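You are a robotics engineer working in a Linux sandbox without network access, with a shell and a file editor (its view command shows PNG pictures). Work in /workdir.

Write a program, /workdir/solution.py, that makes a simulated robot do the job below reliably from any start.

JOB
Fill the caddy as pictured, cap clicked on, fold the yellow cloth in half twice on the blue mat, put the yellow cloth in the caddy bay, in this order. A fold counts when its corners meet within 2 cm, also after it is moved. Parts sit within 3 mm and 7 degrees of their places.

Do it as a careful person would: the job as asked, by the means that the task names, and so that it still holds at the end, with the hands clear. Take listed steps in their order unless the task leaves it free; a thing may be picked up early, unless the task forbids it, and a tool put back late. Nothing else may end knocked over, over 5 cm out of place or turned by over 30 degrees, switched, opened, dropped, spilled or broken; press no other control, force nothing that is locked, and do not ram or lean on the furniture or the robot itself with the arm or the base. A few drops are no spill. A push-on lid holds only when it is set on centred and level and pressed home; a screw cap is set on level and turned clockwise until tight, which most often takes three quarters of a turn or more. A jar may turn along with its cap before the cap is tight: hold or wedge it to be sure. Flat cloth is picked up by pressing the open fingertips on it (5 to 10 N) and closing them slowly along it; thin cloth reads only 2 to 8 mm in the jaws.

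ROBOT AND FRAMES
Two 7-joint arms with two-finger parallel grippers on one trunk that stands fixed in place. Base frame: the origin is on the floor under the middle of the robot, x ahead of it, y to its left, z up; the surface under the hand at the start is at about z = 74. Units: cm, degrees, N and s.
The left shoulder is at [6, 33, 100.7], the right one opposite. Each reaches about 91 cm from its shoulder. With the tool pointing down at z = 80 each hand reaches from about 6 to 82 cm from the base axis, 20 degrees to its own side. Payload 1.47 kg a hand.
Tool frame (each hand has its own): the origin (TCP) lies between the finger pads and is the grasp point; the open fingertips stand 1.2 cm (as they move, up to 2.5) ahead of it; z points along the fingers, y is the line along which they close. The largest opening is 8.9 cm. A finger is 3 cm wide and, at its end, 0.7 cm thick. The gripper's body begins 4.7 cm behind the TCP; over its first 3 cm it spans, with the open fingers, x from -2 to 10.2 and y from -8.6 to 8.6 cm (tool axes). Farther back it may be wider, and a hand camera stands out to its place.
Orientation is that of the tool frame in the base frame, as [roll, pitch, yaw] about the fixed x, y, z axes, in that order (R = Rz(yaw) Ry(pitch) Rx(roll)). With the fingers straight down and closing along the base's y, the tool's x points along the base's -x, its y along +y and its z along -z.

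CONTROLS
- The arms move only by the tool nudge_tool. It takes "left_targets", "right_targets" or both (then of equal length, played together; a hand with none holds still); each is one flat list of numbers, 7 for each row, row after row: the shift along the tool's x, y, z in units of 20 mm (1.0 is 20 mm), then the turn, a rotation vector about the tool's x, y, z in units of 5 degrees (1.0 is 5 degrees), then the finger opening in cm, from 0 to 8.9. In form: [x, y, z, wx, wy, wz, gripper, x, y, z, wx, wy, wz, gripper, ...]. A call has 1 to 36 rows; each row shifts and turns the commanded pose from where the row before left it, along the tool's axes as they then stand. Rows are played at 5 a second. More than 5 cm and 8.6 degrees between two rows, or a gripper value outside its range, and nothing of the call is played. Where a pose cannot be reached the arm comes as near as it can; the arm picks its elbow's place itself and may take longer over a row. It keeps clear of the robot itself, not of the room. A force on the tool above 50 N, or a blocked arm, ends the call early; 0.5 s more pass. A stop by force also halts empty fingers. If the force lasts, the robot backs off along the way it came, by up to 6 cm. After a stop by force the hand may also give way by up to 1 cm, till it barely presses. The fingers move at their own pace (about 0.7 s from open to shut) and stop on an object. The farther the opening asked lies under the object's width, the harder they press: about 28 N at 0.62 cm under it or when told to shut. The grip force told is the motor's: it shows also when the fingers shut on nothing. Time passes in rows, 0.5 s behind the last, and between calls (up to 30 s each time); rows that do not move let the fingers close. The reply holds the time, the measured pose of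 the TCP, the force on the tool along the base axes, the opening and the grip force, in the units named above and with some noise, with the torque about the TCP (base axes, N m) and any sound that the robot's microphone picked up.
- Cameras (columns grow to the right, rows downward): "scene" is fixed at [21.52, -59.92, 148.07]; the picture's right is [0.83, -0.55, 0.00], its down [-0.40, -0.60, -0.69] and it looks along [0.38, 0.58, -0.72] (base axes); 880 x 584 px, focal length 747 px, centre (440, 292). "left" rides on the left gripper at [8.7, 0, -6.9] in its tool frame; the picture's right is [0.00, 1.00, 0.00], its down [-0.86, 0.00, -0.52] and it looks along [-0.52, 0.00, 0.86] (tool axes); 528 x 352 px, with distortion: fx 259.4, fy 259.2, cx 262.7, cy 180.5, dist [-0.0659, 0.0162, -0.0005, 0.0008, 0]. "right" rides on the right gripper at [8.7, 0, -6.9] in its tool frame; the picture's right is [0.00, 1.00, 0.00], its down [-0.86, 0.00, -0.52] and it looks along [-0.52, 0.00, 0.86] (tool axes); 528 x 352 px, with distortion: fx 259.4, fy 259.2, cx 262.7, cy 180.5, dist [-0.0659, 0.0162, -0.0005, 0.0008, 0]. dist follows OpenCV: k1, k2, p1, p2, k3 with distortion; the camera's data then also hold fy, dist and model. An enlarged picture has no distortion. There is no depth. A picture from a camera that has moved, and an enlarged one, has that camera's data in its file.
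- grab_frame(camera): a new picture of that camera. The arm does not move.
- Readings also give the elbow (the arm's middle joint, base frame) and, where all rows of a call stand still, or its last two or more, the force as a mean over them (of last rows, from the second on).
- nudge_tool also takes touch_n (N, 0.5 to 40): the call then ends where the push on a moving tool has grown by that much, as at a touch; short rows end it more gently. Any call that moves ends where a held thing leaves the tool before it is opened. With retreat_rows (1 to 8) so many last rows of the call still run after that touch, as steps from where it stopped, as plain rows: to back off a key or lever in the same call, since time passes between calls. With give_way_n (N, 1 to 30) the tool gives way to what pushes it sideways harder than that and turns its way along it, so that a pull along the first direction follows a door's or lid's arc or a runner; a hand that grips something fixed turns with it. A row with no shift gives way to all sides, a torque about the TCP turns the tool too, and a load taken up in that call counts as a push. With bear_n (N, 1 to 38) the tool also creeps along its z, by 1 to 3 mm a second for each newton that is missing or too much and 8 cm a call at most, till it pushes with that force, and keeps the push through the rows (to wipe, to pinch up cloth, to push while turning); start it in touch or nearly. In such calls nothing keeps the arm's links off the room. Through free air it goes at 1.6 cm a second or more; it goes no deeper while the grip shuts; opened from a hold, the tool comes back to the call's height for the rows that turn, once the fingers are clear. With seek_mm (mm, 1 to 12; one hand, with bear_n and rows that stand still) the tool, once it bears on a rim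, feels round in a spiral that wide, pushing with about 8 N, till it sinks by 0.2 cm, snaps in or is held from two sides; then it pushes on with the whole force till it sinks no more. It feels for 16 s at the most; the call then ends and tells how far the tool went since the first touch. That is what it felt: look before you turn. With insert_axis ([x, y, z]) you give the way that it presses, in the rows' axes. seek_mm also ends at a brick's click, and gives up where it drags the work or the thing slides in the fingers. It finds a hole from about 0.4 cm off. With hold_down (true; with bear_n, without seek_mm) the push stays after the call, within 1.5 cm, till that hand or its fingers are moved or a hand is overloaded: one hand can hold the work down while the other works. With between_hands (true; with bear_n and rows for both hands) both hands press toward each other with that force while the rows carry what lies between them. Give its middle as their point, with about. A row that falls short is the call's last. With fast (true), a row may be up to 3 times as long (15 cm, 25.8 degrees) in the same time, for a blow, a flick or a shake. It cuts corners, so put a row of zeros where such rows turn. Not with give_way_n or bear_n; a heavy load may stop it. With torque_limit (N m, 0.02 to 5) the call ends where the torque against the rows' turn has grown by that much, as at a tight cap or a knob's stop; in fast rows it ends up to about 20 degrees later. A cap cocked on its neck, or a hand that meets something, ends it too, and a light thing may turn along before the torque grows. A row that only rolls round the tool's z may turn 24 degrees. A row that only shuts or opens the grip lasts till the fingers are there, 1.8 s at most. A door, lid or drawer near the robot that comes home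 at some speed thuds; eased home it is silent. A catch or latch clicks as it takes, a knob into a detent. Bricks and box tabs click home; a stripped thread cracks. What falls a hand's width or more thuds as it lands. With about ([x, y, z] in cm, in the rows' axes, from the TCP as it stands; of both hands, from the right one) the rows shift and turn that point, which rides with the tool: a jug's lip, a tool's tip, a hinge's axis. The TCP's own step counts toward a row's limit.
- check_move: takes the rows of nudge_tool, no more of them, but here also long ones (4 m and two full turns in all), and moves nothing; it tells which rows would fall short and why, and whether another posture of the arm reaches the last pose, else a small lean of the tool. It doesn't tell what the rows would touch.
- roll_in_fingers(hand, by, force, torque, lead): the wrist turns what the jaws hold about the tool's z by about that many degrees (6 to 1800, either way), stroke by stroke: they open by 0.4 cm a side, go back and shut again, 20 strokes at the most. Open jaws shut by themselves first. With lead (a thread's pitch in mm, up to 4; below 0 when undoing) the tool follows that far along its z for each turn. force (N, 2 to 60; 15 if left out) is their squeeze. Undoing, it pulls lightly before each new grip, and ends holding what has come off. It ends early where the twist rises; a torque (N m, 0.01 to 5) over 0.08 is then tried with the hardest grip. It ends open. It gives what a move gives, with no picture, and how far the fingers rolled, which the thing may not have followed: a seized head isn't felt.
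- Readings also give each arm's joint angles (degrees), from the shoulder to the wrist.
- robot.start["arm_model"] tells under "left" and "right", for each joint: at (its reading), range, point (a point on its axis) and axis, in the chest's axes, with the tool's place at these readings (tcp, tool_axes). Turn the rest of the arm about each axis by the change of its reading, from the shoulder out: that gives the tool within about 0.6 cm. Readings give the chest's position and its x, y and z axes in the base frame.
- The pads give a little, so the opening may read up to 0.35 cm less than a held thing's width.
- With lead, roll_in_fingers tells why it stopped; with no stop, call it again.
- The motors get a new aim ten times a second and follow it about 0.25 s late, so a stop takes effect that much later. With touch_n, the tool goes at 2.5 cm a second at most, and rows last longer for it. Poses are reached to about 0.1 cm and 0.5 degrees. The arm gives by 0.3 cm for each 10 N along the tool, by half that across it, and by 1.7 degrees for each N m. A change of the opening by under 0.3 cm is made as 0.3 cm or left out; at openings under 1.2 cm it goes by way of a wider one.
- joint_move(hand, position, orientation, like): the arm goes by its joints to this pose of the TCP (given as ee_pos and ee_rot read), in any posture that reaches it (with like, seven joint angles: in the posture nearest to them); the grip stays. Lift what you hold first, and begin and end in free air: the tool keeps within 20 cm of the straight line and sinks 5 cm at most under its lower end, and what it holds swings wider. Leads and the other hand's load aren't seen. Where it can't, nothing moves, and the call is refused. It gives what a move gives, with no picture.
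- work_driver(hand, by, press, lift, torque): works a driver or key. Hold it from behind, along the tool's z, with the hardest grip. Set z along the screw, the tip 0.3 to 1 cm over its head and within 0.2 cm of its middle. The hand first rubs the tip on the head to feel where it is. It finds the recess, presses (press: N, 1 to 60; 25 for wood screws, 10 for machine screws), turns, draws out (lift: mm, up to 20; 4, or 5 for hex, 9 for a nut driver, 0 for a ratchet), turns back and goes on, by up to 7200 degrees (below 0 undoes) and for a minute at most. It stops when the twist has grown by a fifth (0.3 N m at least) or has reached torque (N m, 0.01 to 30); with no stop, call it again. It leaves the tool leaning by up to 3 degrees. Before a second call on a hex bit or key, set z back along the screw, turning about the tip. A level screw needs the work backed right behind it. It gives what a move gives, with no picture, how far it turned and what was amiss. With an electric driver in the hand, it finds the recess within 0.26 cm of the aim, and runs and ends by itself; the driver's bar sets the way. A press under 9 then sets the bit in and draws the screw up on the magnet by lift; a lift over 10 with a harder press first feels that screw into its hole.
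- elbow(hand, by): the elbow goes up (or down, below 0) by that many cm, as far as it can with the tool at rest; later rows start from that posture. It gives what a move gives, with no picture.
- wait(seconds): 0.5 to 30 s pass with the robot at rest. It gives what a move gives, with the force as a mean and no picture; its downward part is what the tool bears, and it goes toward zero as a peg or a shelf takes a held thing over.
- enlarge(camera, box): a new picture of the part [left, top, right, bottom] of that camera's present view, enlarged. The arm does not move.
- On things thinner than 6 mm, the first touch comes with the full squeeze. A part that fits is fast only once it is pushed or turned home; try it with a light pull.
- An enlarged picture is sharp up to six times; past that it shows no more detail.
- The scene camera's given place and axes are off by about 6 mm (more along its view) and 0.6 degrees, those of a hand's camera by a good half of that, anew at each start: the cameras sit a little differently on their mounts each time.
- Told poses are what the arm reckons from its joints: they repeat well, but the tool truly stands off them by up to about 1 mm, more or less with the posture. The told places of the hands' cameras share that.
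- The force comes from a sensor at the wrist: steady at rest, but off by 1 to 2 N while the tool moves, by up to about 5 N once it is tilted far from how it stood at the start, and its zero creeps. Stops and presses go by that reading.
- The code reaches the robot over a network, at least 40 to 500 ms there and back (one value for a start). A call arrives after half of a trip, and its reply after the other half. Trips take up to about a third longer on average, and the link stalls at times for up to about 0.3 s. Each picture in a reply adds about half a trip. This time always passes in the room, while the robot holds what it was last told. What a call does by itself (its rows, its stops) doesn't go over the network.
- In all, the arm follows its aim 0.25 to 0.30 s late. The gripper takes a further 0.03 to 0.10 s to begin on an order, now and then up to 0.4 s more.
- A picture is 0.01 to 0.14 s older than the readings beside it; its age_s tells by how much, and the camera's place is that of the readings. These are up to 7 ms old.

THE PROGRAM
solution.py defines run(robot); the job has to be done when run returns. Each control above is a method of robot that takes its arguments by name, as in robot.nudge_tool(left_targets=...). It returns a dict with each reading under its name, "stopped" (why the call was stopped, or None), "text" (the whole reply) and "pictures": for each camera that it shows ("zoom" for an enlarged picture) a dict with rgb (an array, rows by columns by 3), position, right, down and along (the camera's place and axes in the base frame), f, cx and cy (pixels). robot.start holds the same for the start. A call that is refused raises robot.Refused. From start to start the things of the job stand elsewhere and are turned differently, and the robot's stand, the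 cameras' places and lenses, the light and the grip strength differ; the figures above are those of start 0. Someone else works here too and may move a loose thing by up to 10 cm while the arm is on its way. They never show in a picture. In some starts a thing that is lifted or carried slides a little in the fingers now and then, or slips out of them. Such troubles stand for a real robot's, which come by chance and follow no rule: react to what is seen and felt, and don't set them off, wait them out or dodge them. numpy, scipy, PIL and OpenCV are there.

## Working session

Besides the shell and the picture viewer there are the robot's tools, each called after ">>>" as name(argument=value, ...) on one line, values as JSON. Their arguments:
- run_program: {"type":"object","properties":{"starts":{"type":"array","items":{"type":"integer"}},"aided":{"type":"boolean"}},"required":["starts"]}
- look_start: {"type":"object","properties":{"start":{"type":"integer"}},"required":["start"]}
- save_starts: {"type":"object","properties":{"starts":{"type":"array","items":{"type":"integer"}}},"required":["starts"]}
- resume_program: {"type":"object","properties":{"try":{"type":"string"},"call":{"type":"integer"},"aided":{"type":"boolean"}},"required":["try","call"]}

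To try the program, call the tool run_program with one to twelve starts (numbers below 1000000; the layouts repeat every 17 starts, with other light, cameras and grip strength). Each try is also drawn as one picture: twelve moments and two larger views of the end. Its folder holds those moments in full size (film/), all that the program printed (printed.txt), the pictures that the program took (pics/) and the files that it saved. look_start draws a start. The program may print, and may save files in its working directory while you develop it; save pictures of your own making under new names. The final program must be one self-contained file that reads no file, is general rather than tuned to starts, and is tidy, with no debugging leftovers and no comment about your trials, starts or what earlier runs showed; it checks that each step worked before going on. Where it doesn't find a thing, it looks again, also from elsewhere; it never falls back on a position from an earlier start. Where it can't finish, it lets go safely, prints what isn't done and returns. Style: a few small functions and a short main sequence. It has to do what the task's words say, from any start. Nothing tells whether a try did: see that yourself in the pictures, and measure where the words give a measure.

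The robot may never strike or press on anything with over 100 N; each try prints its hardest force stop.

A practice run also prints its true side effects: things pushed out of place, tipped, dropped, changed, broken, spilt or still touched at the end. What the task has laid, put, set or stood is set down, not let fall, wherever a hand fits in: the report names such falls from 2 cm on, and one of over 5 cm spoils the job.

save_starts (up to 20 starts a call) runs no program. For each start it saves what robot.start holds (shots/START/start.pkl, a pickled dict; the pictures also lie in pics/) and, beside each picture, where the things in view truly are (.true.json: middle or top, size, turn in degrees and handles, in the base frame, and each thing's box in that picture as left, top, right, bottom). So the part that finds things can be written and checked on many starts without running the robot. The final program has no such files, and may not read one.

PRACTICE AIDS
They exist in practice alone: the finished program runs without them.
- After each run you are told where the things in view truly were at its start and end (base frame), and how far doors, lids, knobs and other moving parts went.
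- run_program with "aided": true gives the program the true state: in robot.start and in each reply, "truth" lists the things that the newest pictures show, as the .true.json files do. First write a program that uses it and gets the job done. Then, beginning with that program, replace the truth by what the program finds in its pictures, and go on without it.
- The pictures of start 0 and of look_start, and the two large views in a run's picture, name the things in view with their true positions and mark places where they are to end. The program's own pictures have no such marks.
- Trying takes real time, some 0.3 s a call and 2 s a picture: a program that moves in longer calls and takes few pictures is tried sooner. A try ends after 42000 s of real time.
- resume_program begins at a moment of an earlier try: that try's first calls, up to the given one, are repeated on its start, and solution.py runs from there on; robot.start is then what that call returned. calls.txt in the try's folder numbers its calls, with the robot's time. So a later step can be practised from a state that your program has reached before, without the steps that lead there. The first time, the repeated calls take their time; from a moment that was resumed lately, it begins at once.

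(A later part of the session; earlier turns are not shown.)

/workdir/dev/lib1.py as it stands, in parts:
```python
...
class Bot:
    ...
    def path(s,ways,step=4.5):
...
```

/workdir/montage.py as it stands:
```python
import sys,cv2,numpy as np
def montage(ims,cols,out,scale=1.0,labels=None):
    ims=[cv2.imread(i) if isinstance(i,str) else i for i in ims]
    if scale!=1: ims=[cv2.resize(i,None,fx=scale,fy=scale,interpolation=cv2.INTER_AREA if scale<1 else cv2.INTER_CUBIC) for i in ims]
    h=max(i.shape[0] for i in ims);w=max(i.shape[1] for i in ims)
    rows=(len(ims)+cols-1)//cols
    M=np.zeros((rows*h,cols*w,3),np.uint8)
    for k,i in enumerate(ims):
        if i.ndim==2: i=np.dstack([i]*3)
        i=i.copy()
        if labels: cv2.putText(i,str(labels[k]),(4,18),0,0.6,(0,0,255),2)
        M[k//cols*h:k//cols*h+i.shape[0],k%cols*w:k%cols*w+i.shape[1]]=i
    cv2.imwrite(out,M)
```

>>> run_program(starts=[0,1,2,3,5,8,10,14], aided=true)

```text
start 0: the program ran to its end; ended at 44 s after 16 calls; force stops 0; side effects: cc cloth is still touched; picture: runs/011_start0/film.png
truly, at the start (base frame, cm): white caddy middle [55.7, -9.9, 75.4], turned 7.0 degrees; screen spray middle [49.9, -32.0, 79.3], turned -61.0 degrees; dust brush middle [41.4, -20.9, 78.4], turned -99.0 degrees; swab tube middle [66.6, -30.2, 78.0], turned 61.0 degrees; cleaning putty pot middle [38.6, -13.2, 76.1], turned -60.0 degrees; spray cap middle [43.7, -30.2, 75.4], turned -171.0 degrees; yellow cloth middle [59.8, 38.2, 75.8], its own corners [[63.3, 43.2, 74.1], [55.2, 40.1, 74.1], [53.0, 28.9, 74.2], [70.9, 39.2, 74.1]], 27% lying open; blue mat top [55.2, 13.5, 74.1], turned -90.0 degrees; caddy bay top [56.1, -13.3, 74.5], turned 7.0 degrees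; white charging lead middle [47.6, -41.5, 74.2]; wide white plug middle [59.0, -38.8, 74.4], turned -90.0 degrees
truly, at the end (base frame, cm): white caddy middle [55.7, -9.9, 75.4], turned 7.0 degrees; screen spray middle [49.9, -32.0, 79.3], turned -61.0 degrees; dust brush middle [41.4, -20.9, 78.4], turned -99.0 degrees; swab tube middle [66.6, -30.2, 78.0], turned 61.0 degrees; cleaning putty pot middle [38.6, -13.2, 76.1], turned -60.0 degrees; spray cap middle [43.7, -30.2, 75.4], turned -171.0 degrees; yellow cloth middle [37.8, 32.5, 92.0], its own corners [[38.0, 36.5, 85.1], [35.8, 26.6, 77.5], [43.9, 35.7, 81.8], [36.6, 33.2, 95.7]], 17% lying open; blue mat top [55.2, 13.5, 74.1], turned -90.0 degrees; caddy bay top [56.1, -13.3, 74.5], turned 7.0 degrees; marker pen middle [19.0, 63.6, 86.9], turned 5.0 degrees

start 1: the program ran to its end; ended at 110 s after 57 calls; force stops 0; side effects: none; picture: runs/011_start1/film.png
truly, at the start (base frame, cm): white caddy middle [51.6, -12.5, 75.4], turned 175.0 degrees; screen spray middle [48.1, -31.0, 79.3], turned -137.0 degrees; dust brush middle [34.2, -30.2, 78.4], turned -90.0 degrees; swab tube middle [36.2, -22.2, 78.0], turned -93.0 degrees; cleaning putty pot middle [36.6, -15.0, 76.1], turned -91.0 degrees; spray cap middle [58.1, -30.9, 75.4], turned 18.0 degrees; yellow cloth middle [50.4, 28.5, 75.8], its own corners [[53.9, 35.2, 74.5], [46.8, 30.5, 74.1], [43.9, 16.6, 74.2], [61.3, 29.4, 74.2]], 27% lying open; blue mat top [50.2, 8.5, 74.1], turned -90.0 degrees; caddy bay top [51.8, -9.0, 74.6], turned 175.0 degrees; wide white plug middle [54.0, -43.8, 74.4], turned -90.0 degrees; white charging lead middle [42.6, -46.5, 74.2]; caddy leaflet middle [79.6,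 6.6, 87.3], turned -88.0 degrees; blue cased phone middle [68.2, -45.1, 78.9], turned -90.0 degrees; slim white plug middle [54.0, -49.2, 74.4], turned -90.0 degrees
truly, at the end (base frame, cm): white caddy middle [51.6, -12.5, 75.4], turned 175.0 degrees; screen spray middle [48.1, -31.0, 79.3], turned -137.0 degrees; dust brush middle [34.2, -30.2, 78.4], turned -90.0 degrees; swab tube middle [36.2, -22.2, 78.0], turned -93.0 degrees; cleaning putty pot middle [36.6, -15.0, 76.1], turned -91.0 degrees; spray cap middle [58.1, -30.9, 75.4], turned 18.0 degrees; yellow cloth middle [37.9, 15.5, 75.4], its own corners [[33.3, 14.9, 76.6], [29.1, 9.2, 73.9], [32.6, 12.7, 74.3], [33.7, 14.5, 76.7]], 21% lying open; blue mat top [50.2, 8.5, 74.1], turned -90.0 degrees; caddy bay top [51.8, -9.0, 74.6], turned 175.0 degrees; white charging lead middle [42.6, -46.5, 74.2]; caddy leaflet middle [79.6, 6.6, 87.3], turned -88.0 degrees; wide white plug middle [54.0, -43.8, 74.4], turned -90.0 degrees

start 2: the program ran to its end; ended at 49 s after 16 calls; force stops 0; side effects: cc cloth is still touched; picture: runs/011_start2/film.png
truly, at the start (base frame, cm): white caddy middle [71.5, -26.7, 75.3], turned 90.0 degrees; screen spray middle [50.6, -35.0, 79.3], turned 127.0 degrees; dust brush middle [51.7, -14.4, 78.4], turned -119.0 degrees; swab tube middle [51.9, -19.1, 78.0], turned 110.0 degrees; cleaning putty pot middle [46.2, -15.1, 76.1], turned -90.0 degrees; spray cap middle [52.1, -25.4, 75.4], turned -150.0 degrees; yellow cloth middle [62.4, 31.7, 75.7], its own corners [[65.4, 38.8, 74.5], [58.8, 32.9, 74.1], [58.2, 20.0, 74.2], [72.8, 32.6, 74.1]], 25% lying open; blue mat top [60.2, 8.5, 74.1], turned -90.0 degrees; caddy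 bay top [75.0, -26.7, 74.4], turned 90.0 degrees; wide white plug middle [64.0, -43.8, 74.4], turned -90.0 degrees; white charging lead middle [52.6, -46.5, 74.2]; slim white plug middle [64.0, -49.2, 74.4], turned -90.0 degrees; blue cased phone middle [78.2, -45.1, 78.9], turned -90.0 degrees; wide black plug middle [64.0, -54.8, 74.4], turned -90.0 degrees; black charging lead middle [52.6, -57.5, 74.2]; red cased phone middle [78.2, -55.5, 78.9], turned -90.0 degrees
truly, at the end (base frame, cm): white caddy middle [71.5, -26.7, 75.3], turned 90.0 degrees; screen spray middle [50.6, -35.0, 79.3], turned 127.0 degrees; dust brush middle [51.7, -14.4, 78.4], turned -119.0 degrees; swab tube middle [51.9, -19.1, 78.0], turned 110.0 degrees; cleaning putty pot middle [46.2, -15.1, 76.1], turned -90.0 degrees; spray cap middle [52.1, -25.4, 75.4], turned -150.0 degrees; yellow cloth middle [43.6, 16.7, 88.0], its own corners [[42.4, 20.1, 78.5], [42.7, 12.5, 74.3], [47.2, 15.5, 80.7], [43.7, 18.8, 98.0]], 14% lying open; blue mat top [60.2, 8.5, 74.1], turned -90.0 degrees; caddy bay top [75.0, -26.7, 74.4], turned 90.0 degrees

start 3: the program ran to its end; ended at 126 s after 57 calls; force stops 0; side effects: none; picture: runs/011_start3/film.png
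truly, at the start (base frame, cm): white caddy middle [47.9, -19.4, 75.3], turned -88.0 degrees; screen spray middle [35.5, -35.0, 79.3], turned -30.0 degrees; dust brush middle [31.2, -22.0, 78.4], turned -90.0 degrees; swab tube middle [29.4, -14.8, 78.0], turned -55.0 degrees; cleaning putty pot middle [28.9, -27.8, 76.1], turned -117.0 degrees; spray cap middle [43.3, -35.9, 75.4], turned 68.0 degrees; yellow cloth middle [48.3, 37.9, 75.4], its own corners [[53.7, 42.8, 74.1], [44.8, 40.5, 74.1], [37.4, 30.2, 74.2], [58.9, 34.9, 74.1]], 29% lying open; blue mat top [45.2, 13.5, 74.1], turned -90.0 degrees; caddy bay top [44.4, -19.5, 74.4], turned -88.0 degrees; wide white plug middle [49.0, -38.8, 74.4], turned -90.0 degrees; white charging lead middle [37.6, -41.5, 74.2]; blue cased phone middle [63.2, -40.1, 78.9], turned -90.0 degrees; slim white plug middle [49.0, -44.2, 74.4], turned -90.0 degrees; caddy leaflet middle [74.9, 12.5, 87.3], turned -91.0 degrees; wide black plug middle [49.0, -49.8, 74.4], turned -90.0 degrees; black charging lead middle [37.6, -52.5, 74.2]
truly, at the end (base frame, cm): white caddy middle [47.9, -19.4, 75.3], turned -88.0 degrees; screen spray middle [35.5, -35.0, 79.3], turned -30.0 degrees; dust brush middle [31.2, -22.0, 78.4], turned -90.0 degrees; swab tube middle [29.4, -14.8, 78.0], turned -55.0 degrees; cleaning putty pot middle [28.9, -27.8, 76.1], turned -117.0 degrees; spray cap middle [43.3, -35.9, 75.4], turned 68.0 degrees; yellow cloth middle [37.2, 3.2, 74.9], its own corners [[31.2, -2.4, 74.6], [30.6, -3.6, 74.2], [29.5, -4.0, 74.3], [33.6, -2.1, 74.6]], 26% lying open; blue mat top [45.2, 13.5, 74.1], turned -90.0 degrees; caddy bay top [44.4, -19.5, 74.4], turned -88.0 degrees; white charging lead middle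 [37.6, -41.5, 74.2]; wide white plug middle [49.0, -38.8, 74.4], turned -90.0 degrees; slim white plug middle [49.0, -44.2, 74.4], turned -90.0 degrees; black charging lead middle [37.6, -52.5, 74.2]; wide black plug middle [49.0, -49.8, 74.4], turned -90.0 degrees; caddy leaflet middle [74.9, 12.5, 87.3], turned -91.0 degrees; blue cased phone middle [63.2, -40.1, 78.9], turned -90.0 degrees

start 5: the program ran to its end; ended at 116 s after 57 calls; force stops 0; side effects: none; picture: runs/011_start5/film.png
truly, at the start (base frame, cm): white caddy middle [64.8, -13.2, 75.3], turned -93.0 degrees; screen spray middle [43.5, -29.3, 79.3], turned 145.0 degrees; dust brush middle [46.2, -22.3, 78.4], turned -58.0 degrees; swab tube middle [50.5, -27.7, 78.0], turned -115.0 degrees; cleaning putty pot middle [44.9, -10.1, 76.1], turned -86.0 degrees; spray cap middle [44.2, -16.3, 75.4], turned 38.0 degrees; yellow cloth middle [63.6, 51.4, 75.7], its own corners [[68.3, 56.6, 74.4], [60.3, 53.8, 74.1], [55.4, 42.1, 74.6], [74.6, 50.2, 74.1]], 27% lying open; blue mat top [60.2, 18.5, 74.1], turned -90.0 degrees; caddy bay top [61.3, -13.0, 74.4], turned -93.0 degrees; white charging lead middle [52.6, -36.5, 74.2]
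truly, at the end (base frame, cm): white caddy middle [64.8, -13.2, 75.3], turned -93.0 degrees; screen spray middle [43.5, -29.3, 79.3], turned 145.0 degrees; dust brush middle [46.2, -22.3, 78.4], turned -58.0 degrees; swab tube middle [50.5, -27.7, 78.0], turned -115.0 degrees; cleaning putty pot middle [44.9, -10.1, 76.1], turned -86.0 degrees; spray cap middle [44.2, -16.3, 75.4], turned 38.0 degrees; yellow cloth middle [52.6, 9.6, 74.8], its own corners [[45.0, 5.6, 76.4], [46.2, 3.2, 74.2], [44.1, 3.8, 74.2], [50.0, 3.5, 74.7]], 26% lying open; blue mat top [60.2, 18.5, 74.1], turned -90.0 degrees; caddy bay top [61.3, -13.0, 74.4], turned -93.0 degrees; white charging lead middle [52.6, -36.5, 74.2]; wide white plug middle [64.0, -33.8, 74.4], turned -90.0 degrees; slim white plug middle [64.0, -39.2, 74.4], turned -90.0 degrees; black charging lead middle [52.6, -47.5, 74.2]; wide black plug middle [64.0, -44.8, 74.4], turned -90.0 degrees; caddy leaflet middle [89.8, 16.5, 87.3], turned -90.0 degrees; blue cased phone middle [78.2, -35.1, 78.9], turned -90.0 degrees

start 8: the program ran to its end; ended at 126 s after 57 calls; force stops 0; side effects: none; picture: runs/011_start8/film.png
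truly, at the start (base frame, cm): white caddy middle [74.5, -17.4, 75.4], turned -172.0 degrees; screen spray middle [60.0, -42.5, 79.3], turned 134.0 degrees; dust brush middle [56.6, -29.3, 78.4], turned -128.0 degrees; swab tube middle [53.4, -40.6, 78.0], turned -23.0 degrees; cleaning putty pot middle [58.9, -19.3, 76.1], turned -179.0 degrees; spray cap middle [83.0, -37.7, 75.4], turned 76.0 degrees; yellow cloth middle [74.4, 23.8, 75.7], its own corners [[79.6, 29.6, 74.7], [70.9, 26.5, 74.1], [64.3, 13.8, 74.2], [85.1, 21.1, 74.2]], 29% lying open; blue mat top [70.2, 3.5, 74.1], turned -90.0 degrees; caddy bay top [74.0, -13.9, 74.6], turned -172.0 degrees; white charging lead middle [62.6, -51.5, 74.2]; wide white plug middle [74.0, -48.8, 74.4], turned -90.0 degrees
truly, at the end (base frame, cm): white caddy middle [74.5, -17.4, 75.4], turned -172.0 degrees; screen spray middle [60.0, -42.5, 79.3], turned 134.0 degrees; dust brush middle [56.6, -29.3, 78.4], turned -128.0 degrees; swab tube middle [53.4, -40.6, 78.0], turned -23.0 degrees; cleaning putty pot middle [58.9, -19.3, 76.1], turned -179.0 degrees; spray cap middle [83.0, -37.7, 75.4], turned 76.0 degrees; yellow cloth middle [60.3, 9.6, 75.2], its own corners [[57.1, 13.9, 75.3], [58.2, 1.3, 74.3], [56.3, 11.0, 74.2], [59.0, 17.5, 74.2]], 29% lying open; blue mat top [70.2, 3.5, 74.1], turned -90.0 degrees; caddy bay top [74.0, -13.9, 74.6], turned -172.0 degrees; white charging lead middle [62.6, -51.5, 74.2]; caddy leaflet middle [99.9, 1.4, 87.3], turned -90.0 degrees; wide white plug middle [74.0, -48.8, 74.4], turned -90.0 degrees

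start 10: the program ran to its end; ended at 124 s after 57 calls; force stops 0; side effects: none; picture: runs/011_start10/film.png
truly, at the start (base frame, cm): white caddy middle [59.7, -13.3, 75.3], turned -90.0 degrees; screen spray middle [46.5, -29.4, 79.3], turned 103.0 degrees; dust brush middle [40.1, -18.7, 78.4], turned -79.0 degrees; swab tube middle [42.2, -23.1, 78.0], turned 81.0 degrees; cleaning putty pot middle [40.8, -11.4, 76.1], turned -3.0 degrees; spray cap middle [39.2, -4.8, 75.4], turned 154.0 degrees; yellow cloth middle [53.9, 44.8, 75.7], its own corners [[57.8, 49.8, 74.1], [50.7, 47.4, 74.1], [44.6, 37.2, 74.2], [65.9, 43.9, 74.1]], 28% lying open; blue mat top [55.2, 18.5, 74.1], turned -90.0 degrees; caddy bay top [56.2, -13.3, 74.4], turned -90.0 degrees; white charging lead middle [47.6, -36.5, 74.2]; wide white plug middle [59.0, -33.8, 74.4], turned -90.0 degrees; slim white plug middle [59.0, -39.2, 74.4], turned -90.0 degrees; blue cased phone middle [73.2, -35.1, 78.9], turned -90.0 degrees
truly, at the end (base frame, cm): white caddy middle [59.7, -13.3, 75.3], turned -90.0 degrees; screen spray middle [46.5, -29.4, 79.3], turned 103.0 degrees; dust brush middle [40.1, -18.7, 78.4], turned -79.0 degrees; swab tube middle [42.2, -23.1, 78.0], turned 81.0 degrees; cleaning putty pot middle [40.8, -11.4, 76.1], turned -3.0 degrees; spray cap middle [39.2, -4.8, 75.4], turned 154.0 degrees; yellow cloth middle [47.0, 9.1, 75.1], its own corners [[40.7, 9.6, 76.5], [41.9, -0.6, 74.2], [42.0, 11.4, 74.3], [48.9, 18.5, 74.2]], 30% lying open; blue mat top [55.2, 18.5, 74.1], turned -90.0 degrees; caddy bay top [56.2, -13.3, 74.4], turned -90.0 degrees; white charging lead middle [47.6, -36.5, 74.2]; wide white plug middle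 [59.0, -33.8, 74.4], turned -90.0 degrees; black charging lead middle [47.6, -47.5, 74.2]; slim white plug middle [59.0, -39.2, 74.4], turned -90.0 degrees; wide black plug middle [59.0, -44.8, 74.4], turned -90.0 degrees; caddy leaflet middle [84.8, 16.5, 87.3], turned -90.0 degrees; blue cased phone middle [73.2, -35.1, 78.9], turned -90.0 degrees

start 14: the program ran to its end; ended at 111 s after 57 calls; force stops 0; side effects: none; picture: runs/011_start14/film.png
truly, at the start (base frame, cm): white caddy middle [74.7, -18.3, 75.3], turned -90.0 degrees; screen spray middle [72.1, -32.1, 79.3], turned -104.0 degrees; dust brush middle [54.4, -22.4, 78.4], turned -67.0 degrees; swab tube middle [55.6, -17.7, 78.0], turned -111.0 degrees; cleaning putty pot middle [55.2, -10.3, 76.1], turned -42.0 degrees; spray cap middle [57.3, -30.6, 75.4], turned -116.0 degrees; yellow cloth middle [66.6, 41.5, 75.8], its own corners [[69.8, 47.5, 74.5], [62.2, 43.2, 74.1], [60.1, 30.7, 76.1], [78.1, 41.8, 74.2]], 27% lying open; blue mat top [70.2, 13.5, 74.1], turned -90.0 degrees; caddy bay top [71.2, -18.3, 74.4], turned -90.0 degrees
truly, at the end (base frame, cm): white caddy middle [74.7, -18.3, 75.3], turned -90.0 degrees; screen spray middle [72.1, -32.1, 79.3], turned -104.0 degrees; dust brush middle [54.4, -22.4, 78.4], turned -67.0 degrees; swab tube middle [55.6, -17.7, 78.0], turned -111.0 degrees; cleaning putty pot middle [55.2, -10.3, 76.1], turned -42.0 degrees; spray cap middle [57.3, -30.6, 75.4], turned -116.0 degrees; yellow cloth middle [59.1, 1.7, 75.0], its own corners [[54.6, -1.1, 75.5], [53.6, -3.4, 75.8], [52.4, -8.2, 74.1], [56.3, -3.9, 77.7]], 26% lying open; caddy bay top [71.2, -18.3, 74.4], turned -90.0 degrees; white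 charging lead middle [62.6, -41.5, 74.2]; wide white plug middle [74.0, -38.8, 74.4], turned -90.0 degrees; black charging lead middle [62.6, -52.5, 74.2]; slim white plug middle [74.0, -44.2, 74.4], turned -90.0 degrees; wide black plug middle [74.0, -49.8, 74.4], turned -90.0 degrees; caddy leaflet middle [99.8, 11.5, 87.3], turned -90.0 degrees; blue cased phone middle [88.2, -40.1, 78.9], turned -90.0 degrees; slim black plug middle [74.0, -55.2, 74.4], turned -90.0 degrees
```

```bash
cd /workdir/runs; cat 011_start3/log.txt; for k in 0 2; do echo == $k; cat 011_start$k/log.txt | tail -12; done;  for k in 1 5 8 10 14; do echo == $k; grep -E "GAPS|FOLD|^flat|stopped|SHORT" 011_start$k/log.txt; done
```

```text
##  sim 0.0 real 0.1 12:36:58
 cloth [[53.7, 42.8, 74.1], [44.8, 40.5, 74.1], [37.4, 30.2, 74.2], [58.9, 34.9, 74.1]] open 0.29 top 78.7 sides [ 9.2 12.7 22.   9.5]
   touch left tip z 74.34 F [-0.1, 0.0, 1.2]
   shut 1.6s t 11.2 left [  39.44   31.31   76.76 -145.1     0.47   -0.16] F [-0.3, -1.8, 9.2] w 0.24 28.3 J [  20    0  -17  157    0   22 -143]
## pinched sim 11.2 real 47.4 12:37:45
   touch left tip z 74.51 F [0.3, 0.1, 1.2]
   wiped t 18.4 left [  31.29   -1.59   76.74 -144.9     0.03   -0.22] F [-0.5, 0.5, 2.1] w 4.45 0.0 J [ 43  14  10 138  -5  28 -88]
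 cloth [[41.0, 26.8, 74.2], [34.2, 22.6, 74.2], [29.9, -4.1, 75.0], [53.1, 12.1, 74.4]] open 0.46 top 78.3 sides [ 8.  27.1 28.3 19. ]
## dragged sim 24.4 real 128.2 12:39:06
   touch left tip z 74.35 F [0.2, 0.1, 1.4]
   touch right tip z 74.38 F [-0.4, -0.3, 1.2]
  slow: rows 2 took 6.1
   shut 6.1s t 37.5 left [50.36 12.99 76.76 34.7   0.39  0.15] F [-1.0, 0.7, 7.1] w 0.29 8.9 J [ 21  22   4 125  -3  33  61]
   shut 6.1s t 37.5 right [30.23 -0.98 76.75 34.7   0.14 -0.03] F [0.7, -2.0, 9.0] w 0.16 27.5 J [ 19  12  33 143 -15  27  29]
## pinched both sim 37.5 real 212.7 12:40:31
 cloth [[41.0, 26.9, 74.2], [34.3, 22.7, 74.2], [29.1, -2.2, 74.2], [52.6, 13.0, 74.2]] open 0.44 top 78.3 sides [ 7.9 25.4 28.  18.1]
lifted cloth [[28.0, 25.8, 77.2], [25.4, 0.2, 79.3], [29.3, -1.9, 100.6], [28.7, 24.8, 101.0]] open 0.17 top 103.8 sides [25.8 21.8 26.7 23.8]
 t 44.8 left [ 28.18  25.45 104.95  89.9   -0.1   -0.1 ] F [-0.2, -1.2, -0.4] w 0.29 8.4 J [ 14 -49   3 142   3  87 105]
 t 44.8 right [ 28.21  -3.45 104.93  90.1   -0.1    0.2 ] F [-0.2, 1.5, -0.3] w 0.16 27.6 J [ 24 -24  23 124  10  78 -46]
stretched cloth [[27.7, 25.6, 77.1], [26.1, -0.9, 79.4], [28.1, -2.6, 99.5], [28.6, 27.2, 101.0]] open 0.08 top 103.9 sides [26.6 20.3 29.8 24. ]
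laid cloth [[28.9, 26.2, 74.2], [30.5, -2.4, 74.3], [51.5, -2.3, 74.3], [55.2, 26.8, 74.2]] open 0.85 top 76.7 sides [28.6 21.  29.3 26.3]
   touch left tip z 74.37 F [0.2, -0.4, 0.9]
   touch right tip z 74.4 F [0.0, -0.3, 0.9]
   wiped t 55.1 left [56.23 25.04 76.69 89.9   0.1   0.1 ] F [-1.1, -0.1, 3.5] w 4.4 0.2 J [  8  25   1 120  -1  35 100]
   wiped t 55.1 right [56.16 -3.16 76.67 90.1  -0.4  -0.1 ] F [-0.9, -0.6, 3.0] w 4.4 0.9 J [ 18  38  15 100 -13  45 -51]
flat cloth [[28.9, 26.3, 74.2], [30.5, -2.4, 74.3], [51.1, -2.1, 74.4], [58.6, 26.4, 74.4]] open 0.89 top 76.2 sides [28.7 20.6 29.5 29.7]
## flat sim 59.9 real 376.1 12:43:14
   touch left tip z 74.35 F [-0.5, 0.2, 1.4]
   touch right tip z 74.39 F [-0.6, -0.3, 1.1]
  slow: rows 2 took 6.0
   shut 6.0s t 74.1 left [31.6  24.51 76.78 93.2   0.3   0.02] F [-6.4, -1.7, 22.7] w 0.32 3.0 J [ -2 -12  24 169  13  22 103]
   shut 6.0s t 74.1 right [32.99 -0.3  76.8  92.7   0.89  0.24] F [0.4, -0.4, 7.7] w 0.29 8.2 J [ 20  15  29 139 -16  28 -30]
## pinched near sim 74.1 real 453.3 12:44:31
 cloth [[30.3, 26.3, 74.2], [31.7, -2.1, 74.2], [51.1, -2.1, 74.4], [57.0, 26.7, 74.4]] open 0.86 top 76.0 sides [28.4 19.4 29.4 26.7]
lifted cloth [[27.3, 24.8, 101.4], [27.6, -2.9, 101.0], [27.5, -4.6, 77.5], [27.7, 24.9, 77.3]] open 0.11 top 103.9 sides [27.7 23.6 29.5 24.1]
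 t 78.9 left [ 28.26  24.12 104.99  89.9    0.     0.1 ] F [-0.3, -0.3, 0.1] w 0.29 2.9 J [  1 -50  13 142  10  88  99]
 t 78.9 right [ 28.22  -2.11 104.94  90.     0.5   -0.  ] F [0.1, 0.4, 0.2] w 0.29 7.4 J [ 20 -23  29 123  11  77 -46]
stretched cloth [[27.4, 25.7, 101.5], [27.6, -4.0, 101.1], [27.5, -4.4, 77.5], [28.8, 25.0, 77.2]] open 0.08 top 103.9 sides [29.7 23.6 29.4 24.4]
laid cloth [[39.2, 25.2, 81.5], [39.5, -3.7, 81.1], [29.6, -4.8, 74.3], [29.1, 24.7, 74.4]] open 0.56 top 83.9 sides [28.9 12.1 29.5 12.4]
over cloth [[32.4, 24.3, 74.4], [33.9, -4.5, 74.3], [29.3, -4.7, 74.6], [29.1, 24.7, 74.4]] open 0.5 top 77.1 sides [28.8  4.6 29.4  3.3]
   touch left tip z 74.49 F [0.2, -0.3, 1.9]
   touch right tip z 74.5 F [0.0, 0.2, 2.1]
   wiped t 91.8 left [31.54 22.67 76.82 91.    0.   -0.1 ] F [0.7, -0.5, 2.8] w 4.4 0.1 J [  0 -11  25 168  12  22 104]
   wiped t 91.8 right [31.95 -2.57 76.79 90.5   0.1   0.1 ] F [1.1, -0.6, 2.9] w 4.35 0.1 J [ 20  11  28 144 -12  27 -32]
FOLD1 cloth [[28.7, 23.9, 74.4], [29.3, -4.4, 74.6], [27.8, -4.5, 74.6], [28.0, 24.7, 74.2]] open 0.52 top 76.4 sides [28.3  1.5 29.2  1.1]
GAPS1 [ 0.7 -0.8  0.2] [1.5 0.1 0. ]
## fold1 sim 97.2 real 604.5 12:47:02
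   touch left tip z 74.46 F [0.1, -0.1, 1.5]
   shut 2.8s t 104.1 left [35.63 21.17 76.87  0.1   0.4  -0.4 ] F [-1.5, -2.3, 14.8] w 0.32 27.8 J [ 16  -3   6 160   1  22  21]
pinched cloth [[32.6, 25.4, 75.1], [29.4, -2.3, 74.5], [28.1, -2.7, 74.6], [29.9, 25.5, 74.4]] open 0.46 top 77.0 sides [27.9  1.4 28.3  2.8]
hanging cloth [[24.5, -0.3, 101.2], [27.8, -3.0, 77.9], [28.1, -4.5, 77.7], [23.9, -1.2, 99.1]] open 0.08 top 103.6 sides [23.7  1.5 22.1  2.4]
laid cloth [[36.6, -0.3, 82.2], [32.2, -3.6, 74.2], [31.1, -4.0, 74.2], [36.5, -2.4, 80.9]] open 0.25 top 84.9 sides [9.7 1.2 8.8 2.5]
over cloth [[33.2, -0.6, 75.2], [32.2, -3.6, 74.2], [31.1, -3.9, 74.2], [35.3, -2.2, 74.6]] open 0.26 top 78.0 sides [3.3 1.1 4.5 2.7]
   touch left tip z 74.8 F [-0.1, -0.2, 2.3]
   wiped t 120.6 left [34.61  3.18 77.01 90.1   0.   -0.3 ] F [0.0, -0.4, 0.6] w 4.96 0.1 J [  6  15  38 141 -18  29 150]
FOLD2 cloth [[31.2, -2.4, 74.6], [30.6, -3.6, 74.2], [29.5, -4.0, 74.3], [33.6, -2.1, 74.6]] open 0.26 top 77.3 sides [1.4 1.2 4.5 2.4]
GAPS2 4.53
## fold2 sim 125.1 real 839.4 12:50:57
== 0
   wiped t 17.2 left [  41.13   10.98   76.52 -126.4     0.24   -0.18] F [1.3, -0.6, 2.9] w 4.4 0.0 J [ 24  12   8 141  -4  27 -92]
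 cloth [[63.5, 43.3, 74.1], [55.2, 40.2, 74.1], [51.7, 30.5, 74.2], [71.3, 39.2, 74.1]] open 0.28 top 80.0 sides [ 8.9 10.3 21.4  8.8]
## dragged sim 22.7 real 88.2 12:38:24
  SHORT left 10.67 [-0.8, 30.6, -5.6, 89.1, 3.1, 60.4, 13.8] ['time: 26.8', 'left_gripper_width: 3.97', 'left_finger_force: 0.1', 'right_gripper_width: 4.03', 'right_finger_force: 0.0', 'right hand out of reach, approached as far as the arm can: row 13 (row 13: the arm is stretched; short by 2.3 cm and 1.0 degrees)']
  SHORT right 15.14 [49.4, 71.4, 15.7, 18.4, -15.1, 90.4, 26.1] ['time: 26.8', 'left_gripper_width: 3.97', 'left_finger_force: 0.1', 'right_gripper_width: 4.03', 'right_finger_force: 0.0', 'right hand out of reach, approached as far as the arm can: row 13 (row 13: the arm is stretched; short by 2.3 cm and 1.0 degrees)']
   touch left tip z 74.24 F [0.1, 0.6, 1.1]
   touch right tip z 74.17 F [-0.2, -0.4, 0.9]
   shut 1.5s t 40.4 left [66.48 38.48 76.66 20.9   0.28  0.11] F [0.1, -0.5, 4.8] w 0.16 28.0 J [-1 41 -5 94  4 46 13]
   shut 1.5s t 40.4 right [50.26 23.17 76.6  28.2   0.39  0.32] F [0.5, -0.5, 6.0] w 0.0 20.1 J [ 45  69  16  44 -16  68  29]
## pinched both sim 40.4 real 186.7 12:40:03
 cloth [[63.6, 43.3, 74.1], [55.3, 40.2, 74.1], [51.7, 30.5, 74.2], [71.5, 38.8, 74.8]] open 0.26 top 80.0 sides [ 8.9 10.3 21.5  9.1]
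lifted cloth [[37.9, 35.5, 85.1], [34.5, 26.4, 77.8], [42.0, 35.8, 81.5], [36.4, 32.9, 95.8]] open 0.16 top 105.2 sides [12.2 12.6 15.6 11.1]
== 2
 cloth [[65.4, 38.8, 74.6], [58.8, 32.9, 74.1], [56.6, 20.7, 74.2], [72.6, 32.2, 74.1]] open 0.25 top 79.4 sides [ 8.9 12.4 19.7  9.8]
## dragged sim 23.8 real 86.5 12:38:24
  SHORT left 9.52 [15.6, 37.3, -18.8, 81.9, 12.5, 63.1, 27.5] ['time: 27.9', 'left_gripper_width: 4.03', 'left_finger_force: 0.0', 'right_gripper_width: 3.95', 'right_finger_force: 0.1', 'right hand out of reach, approached as far as the arm can: row 12 (row 12: the arm is stretched; short by 1.2 cm and 0.0 degrees)']
  SHORT right 11.0 [43.6, 68.6, 11.8, 25.3, -11.0, 86.5, 11.4] ['time: 27.9', 'left_gripper_width: 4.03', 'left_finger_force: 0.0', 'right_gripper_width: 3.95', 'right_finger_force: 0.1', 'right hand out of reach, approached as far as the arm can: row 12 (row 12: the arm is stretched; short by 1.2 cm and 0.0 degrees)']
   touch left tip z 74.37 F [-0.3, -0.1, 0.8]
   touch right tip z 74.14 F [-0.3, -0.3, 1.0]
  slow: rows 2 took 6.1
   shut 6.1s t 45.4 left [68.89 31.17 76.73 32.9   0.34  0.22] F [-0.5, -0.3, 3.7] w 0.25 8.5 J [ 14  46 -16  86  15  50  26]
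   shut 6.1s t 45.4 right [55.52 18.66 76.55 37.2   0.08  0.06] F [-0.6, -0.5, 6.3] w 0.0 23.0 J [ 42  69  12  43 -12  69  13]
## pinched both sim 45.4 real 204.5 12:40:22
 cloth [[66.1, 38.5, 74.1], [58.8, 33.0, 74.1], [56.5, 20.7, 74.2], [72.8, 30.3, 75.2]] open 0.24 top 79.5 sides [ 9.1 12.5 18.9 10.6]
lifted cloth [[42.3, 19.4, 78.5], [41.4, 12.7, 74.3], [46.8, 12.8, 80.9], [44.1, 18.2, 97.9]] open 0.15 top 103.7 sides [ 8.   8.5 18.  19.5]
== 1
flat cloth [[34.4, 36.0, 74.1], [35.8, 7.1, 74.3], [60.4, 6.2, 74.2], [63.8, 35.3, 74.2]] open 0.91 top 76.7 sides [28.9 24.6 29.3 29.4]
FOLD1 cloth [[34.1, 34.0, 74.3], [40.6, 6.0, 74.5], [35.3, 4.7, 74.2], [33.5, 34.5, 74.1]] open 0.51 top 76.2 sides [28.7  5.5 29.9  0.8]
GAPS1 [ 0.6 -0.5  0.2] [5.3 1.3 0.3]
FOLD2 cloth [[33.3, 14.9, 76.6], [29.1, 9.2, 73.9], [32.6, 12.7, 74.3], [33.7, 14.5, 76.7]] open 0.21 top 78.2 sides [7.6 5.  3.2 0.6]
GAPS2 7.58
== 5
flat cloth [[44.2, 30.4, 74.2], [47.9, 1.4, 74.3], [70.1, 2.7, 74.2], [73.7, 31.6, 74.3]] open 0.89 top 76.5 sides [29.2 22.2 29.1 29.5]
FOLD1 cloth [[47.6, 29.6, 74.4], [47.8, 1.4, 74.5], [44.1, 1.1, 75.3], [44.3, 30.1, 74.2]] open 0.5 top 76.9 sides [28.2  3.8 29.   3.3]
GAPS1 [ 3.3 -0.5  0.2] [ 3.7  0.3 -0.8]
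FOLD2 cloth [[45.0, 5.6, 76.4], [46.2, 3.2, 74.2], [44.1, 3.8, 74.2], [50.0, 3.5, 74.7]] open 0.26 top 77.8 sides [3.5 2.2 5.9 5.7]
GAPS2 5.93
== 8
flat cloth [[55.1, 30.0, 74.1], [58.3, 0.8, 74.3], [84.3, 2.5, 74.6], [83.1, 29.2, 74.1]] open 0.85 top 76.8 sides [29.4 26.1 26.7 28. ]
FOLD1 cloth [[57.5, 28.9, 74.3], [62.6, 0.7, 74.5], [57.8, -0.4, 74.3], [54.1, 28.6, 74.1]] open 0.51 top 77.0 sides [28.7  4.9 29.2  3.4]
GAPS1 [3.4 0.3 0.2] [4.8 1.1 0.2]
  SHORT left 8.3 [21.2, 71.3, -6.3, 19.9, 5.5, 89.0, 108.8] ['time: 113.8', 'left_gripper_width: 0.23', 'left_finger_force: 6.9', 'left hand out of reach, approached as far as the arm can: row 13 (row 13: the arm is stretched; short by 0.5 cm and 0.0 degrees)', 'right_gripper_width: 4.45', 'right_finger_force: 0.0']
FOLD2 cloth [[57.1, 13.9, 75.3], [58.2, 1.3, 74.3], [56.3, 11.0, 74.2], [59.0, 17.5, 74.2]] open 0.29 top 77.9 sides [12.7  9.9  7.   4.2]
GAPS2 16.22
== 10
flat cloth [[39.2, 30.6, 74.3], [41.5, 1.9, 74.3], [64.9, 2.0, 74.6], [65.9, 30.1, 74.2]] open 0.86 top 76.6 sides [28.8 23.4 28.1 26.7]
FOLD1 cloth [[42.0, 29.6, 74.4], [44.3, 2.1, 74.4], [40.1, 0.7, 74.8], [39.2, 29.7, 74.2]] open 0.51 top 76.9 sides [27.6  4.4 29.   2.8]
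GAPS1 [ 2.8 -0.1  0.2] [ 4.2  1.4 -0.4]
FOLD2 cloth [[40.7, 9.6, 76.5], [41.9, -0.6, 74.2], [42.0, 11.4, 74.3], [48.9, 18.5, 74.2]] open 0.3 top 77.4 sides [10.5 12.   9.9 12.3]
GAPS2 20.34
== 14
flat cloth [[55.1, 26.5, 74.2], [57.5, -2.4, 74.3], [82.9, -3.6, 74.2], [84.1, 24.8, 74.2]] open 0.88 top 76.8 sides [29.  25.4 28.4 29. ]
FOLD1 cloth [[55.4, 23.4, 74.4], [62.2, -4.5, 74.6], [56.7, -5.2, 74.6], [54.4, 23.9, 74.2]] open 0.51 top 76.3 sides [28.7  5.5 29.2  1.1]
GAPS1 [ 1.  -0.5  0.2] [5.5 0.7 0. ]
  SHORT left 6.98 [25.5, 68.7, -7.3, 22.0, 7.4, 89.5, 112.7] ['time: 99.8', 'left_gripper_width: 0.33', 'left_finger_force: 8.1', 'left hand out of reach, approached as far as the arm can: row 12 (row 12: the arm is stretched; short by 1.1 cm and 0.0 degrees)', 'right_gripper_width: 4.36', 'right_finger_force: 0.1']
FOLD2 cloth [[54.6, -1.1, 75.5], [53.6, -3.4, 75.8], [52.4, -8.2, 74.1], [56.3, -3.9, 77.7]] open 0.26 top 78.0 sides [2.5 5.2 6.8 3.9]
GAPS2 7.56
```

```bash
cd /workdir; ls runs/011_start3/pics | grep png | tr '\n' ' '; cat > dev/mon.py <<'EOF'
import sys,glob; sys.path.insert(0,'/workdir')
from montage import montage
# usage: mon.py run starts idxs cam cols scale
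run=sys.argv[1]; starts=sys.argv[2].split(','); idx=[int(i) for i in sys.argv[3].split(',')]; cam=sys.argv[4]
ims=[];lab=[]
for s in starts:
    fs=sorted(f for f in glob.glob(f'/workdir/runs/{run}_start{s}/pics/*_{cam}.png') if '/000_' not in f)
    for i in idx:
        if -len(fs)<=i<len(fs): ims.append(fs[i]); lab.append(s+':'+fs[i].split('/')[-1][:-4])
montage(ims,int(sys.argv[5]),'/workdir/tmp/m.png',float(sys.argv[6]),lab)
EOF
python3 dev/mon.py 011 1,3,5,8,10,14 1,3,6 left 3 0.8
```

```text
000_left.png 000_right.png 000_scene.png 015_left.png 033_left.png 044_left.png 045_right.png 054_left.png 059_left.png 061_scene.png 063_left.png 064_scene.png 066_scene.png 072_left.png 073_scene.png 
```

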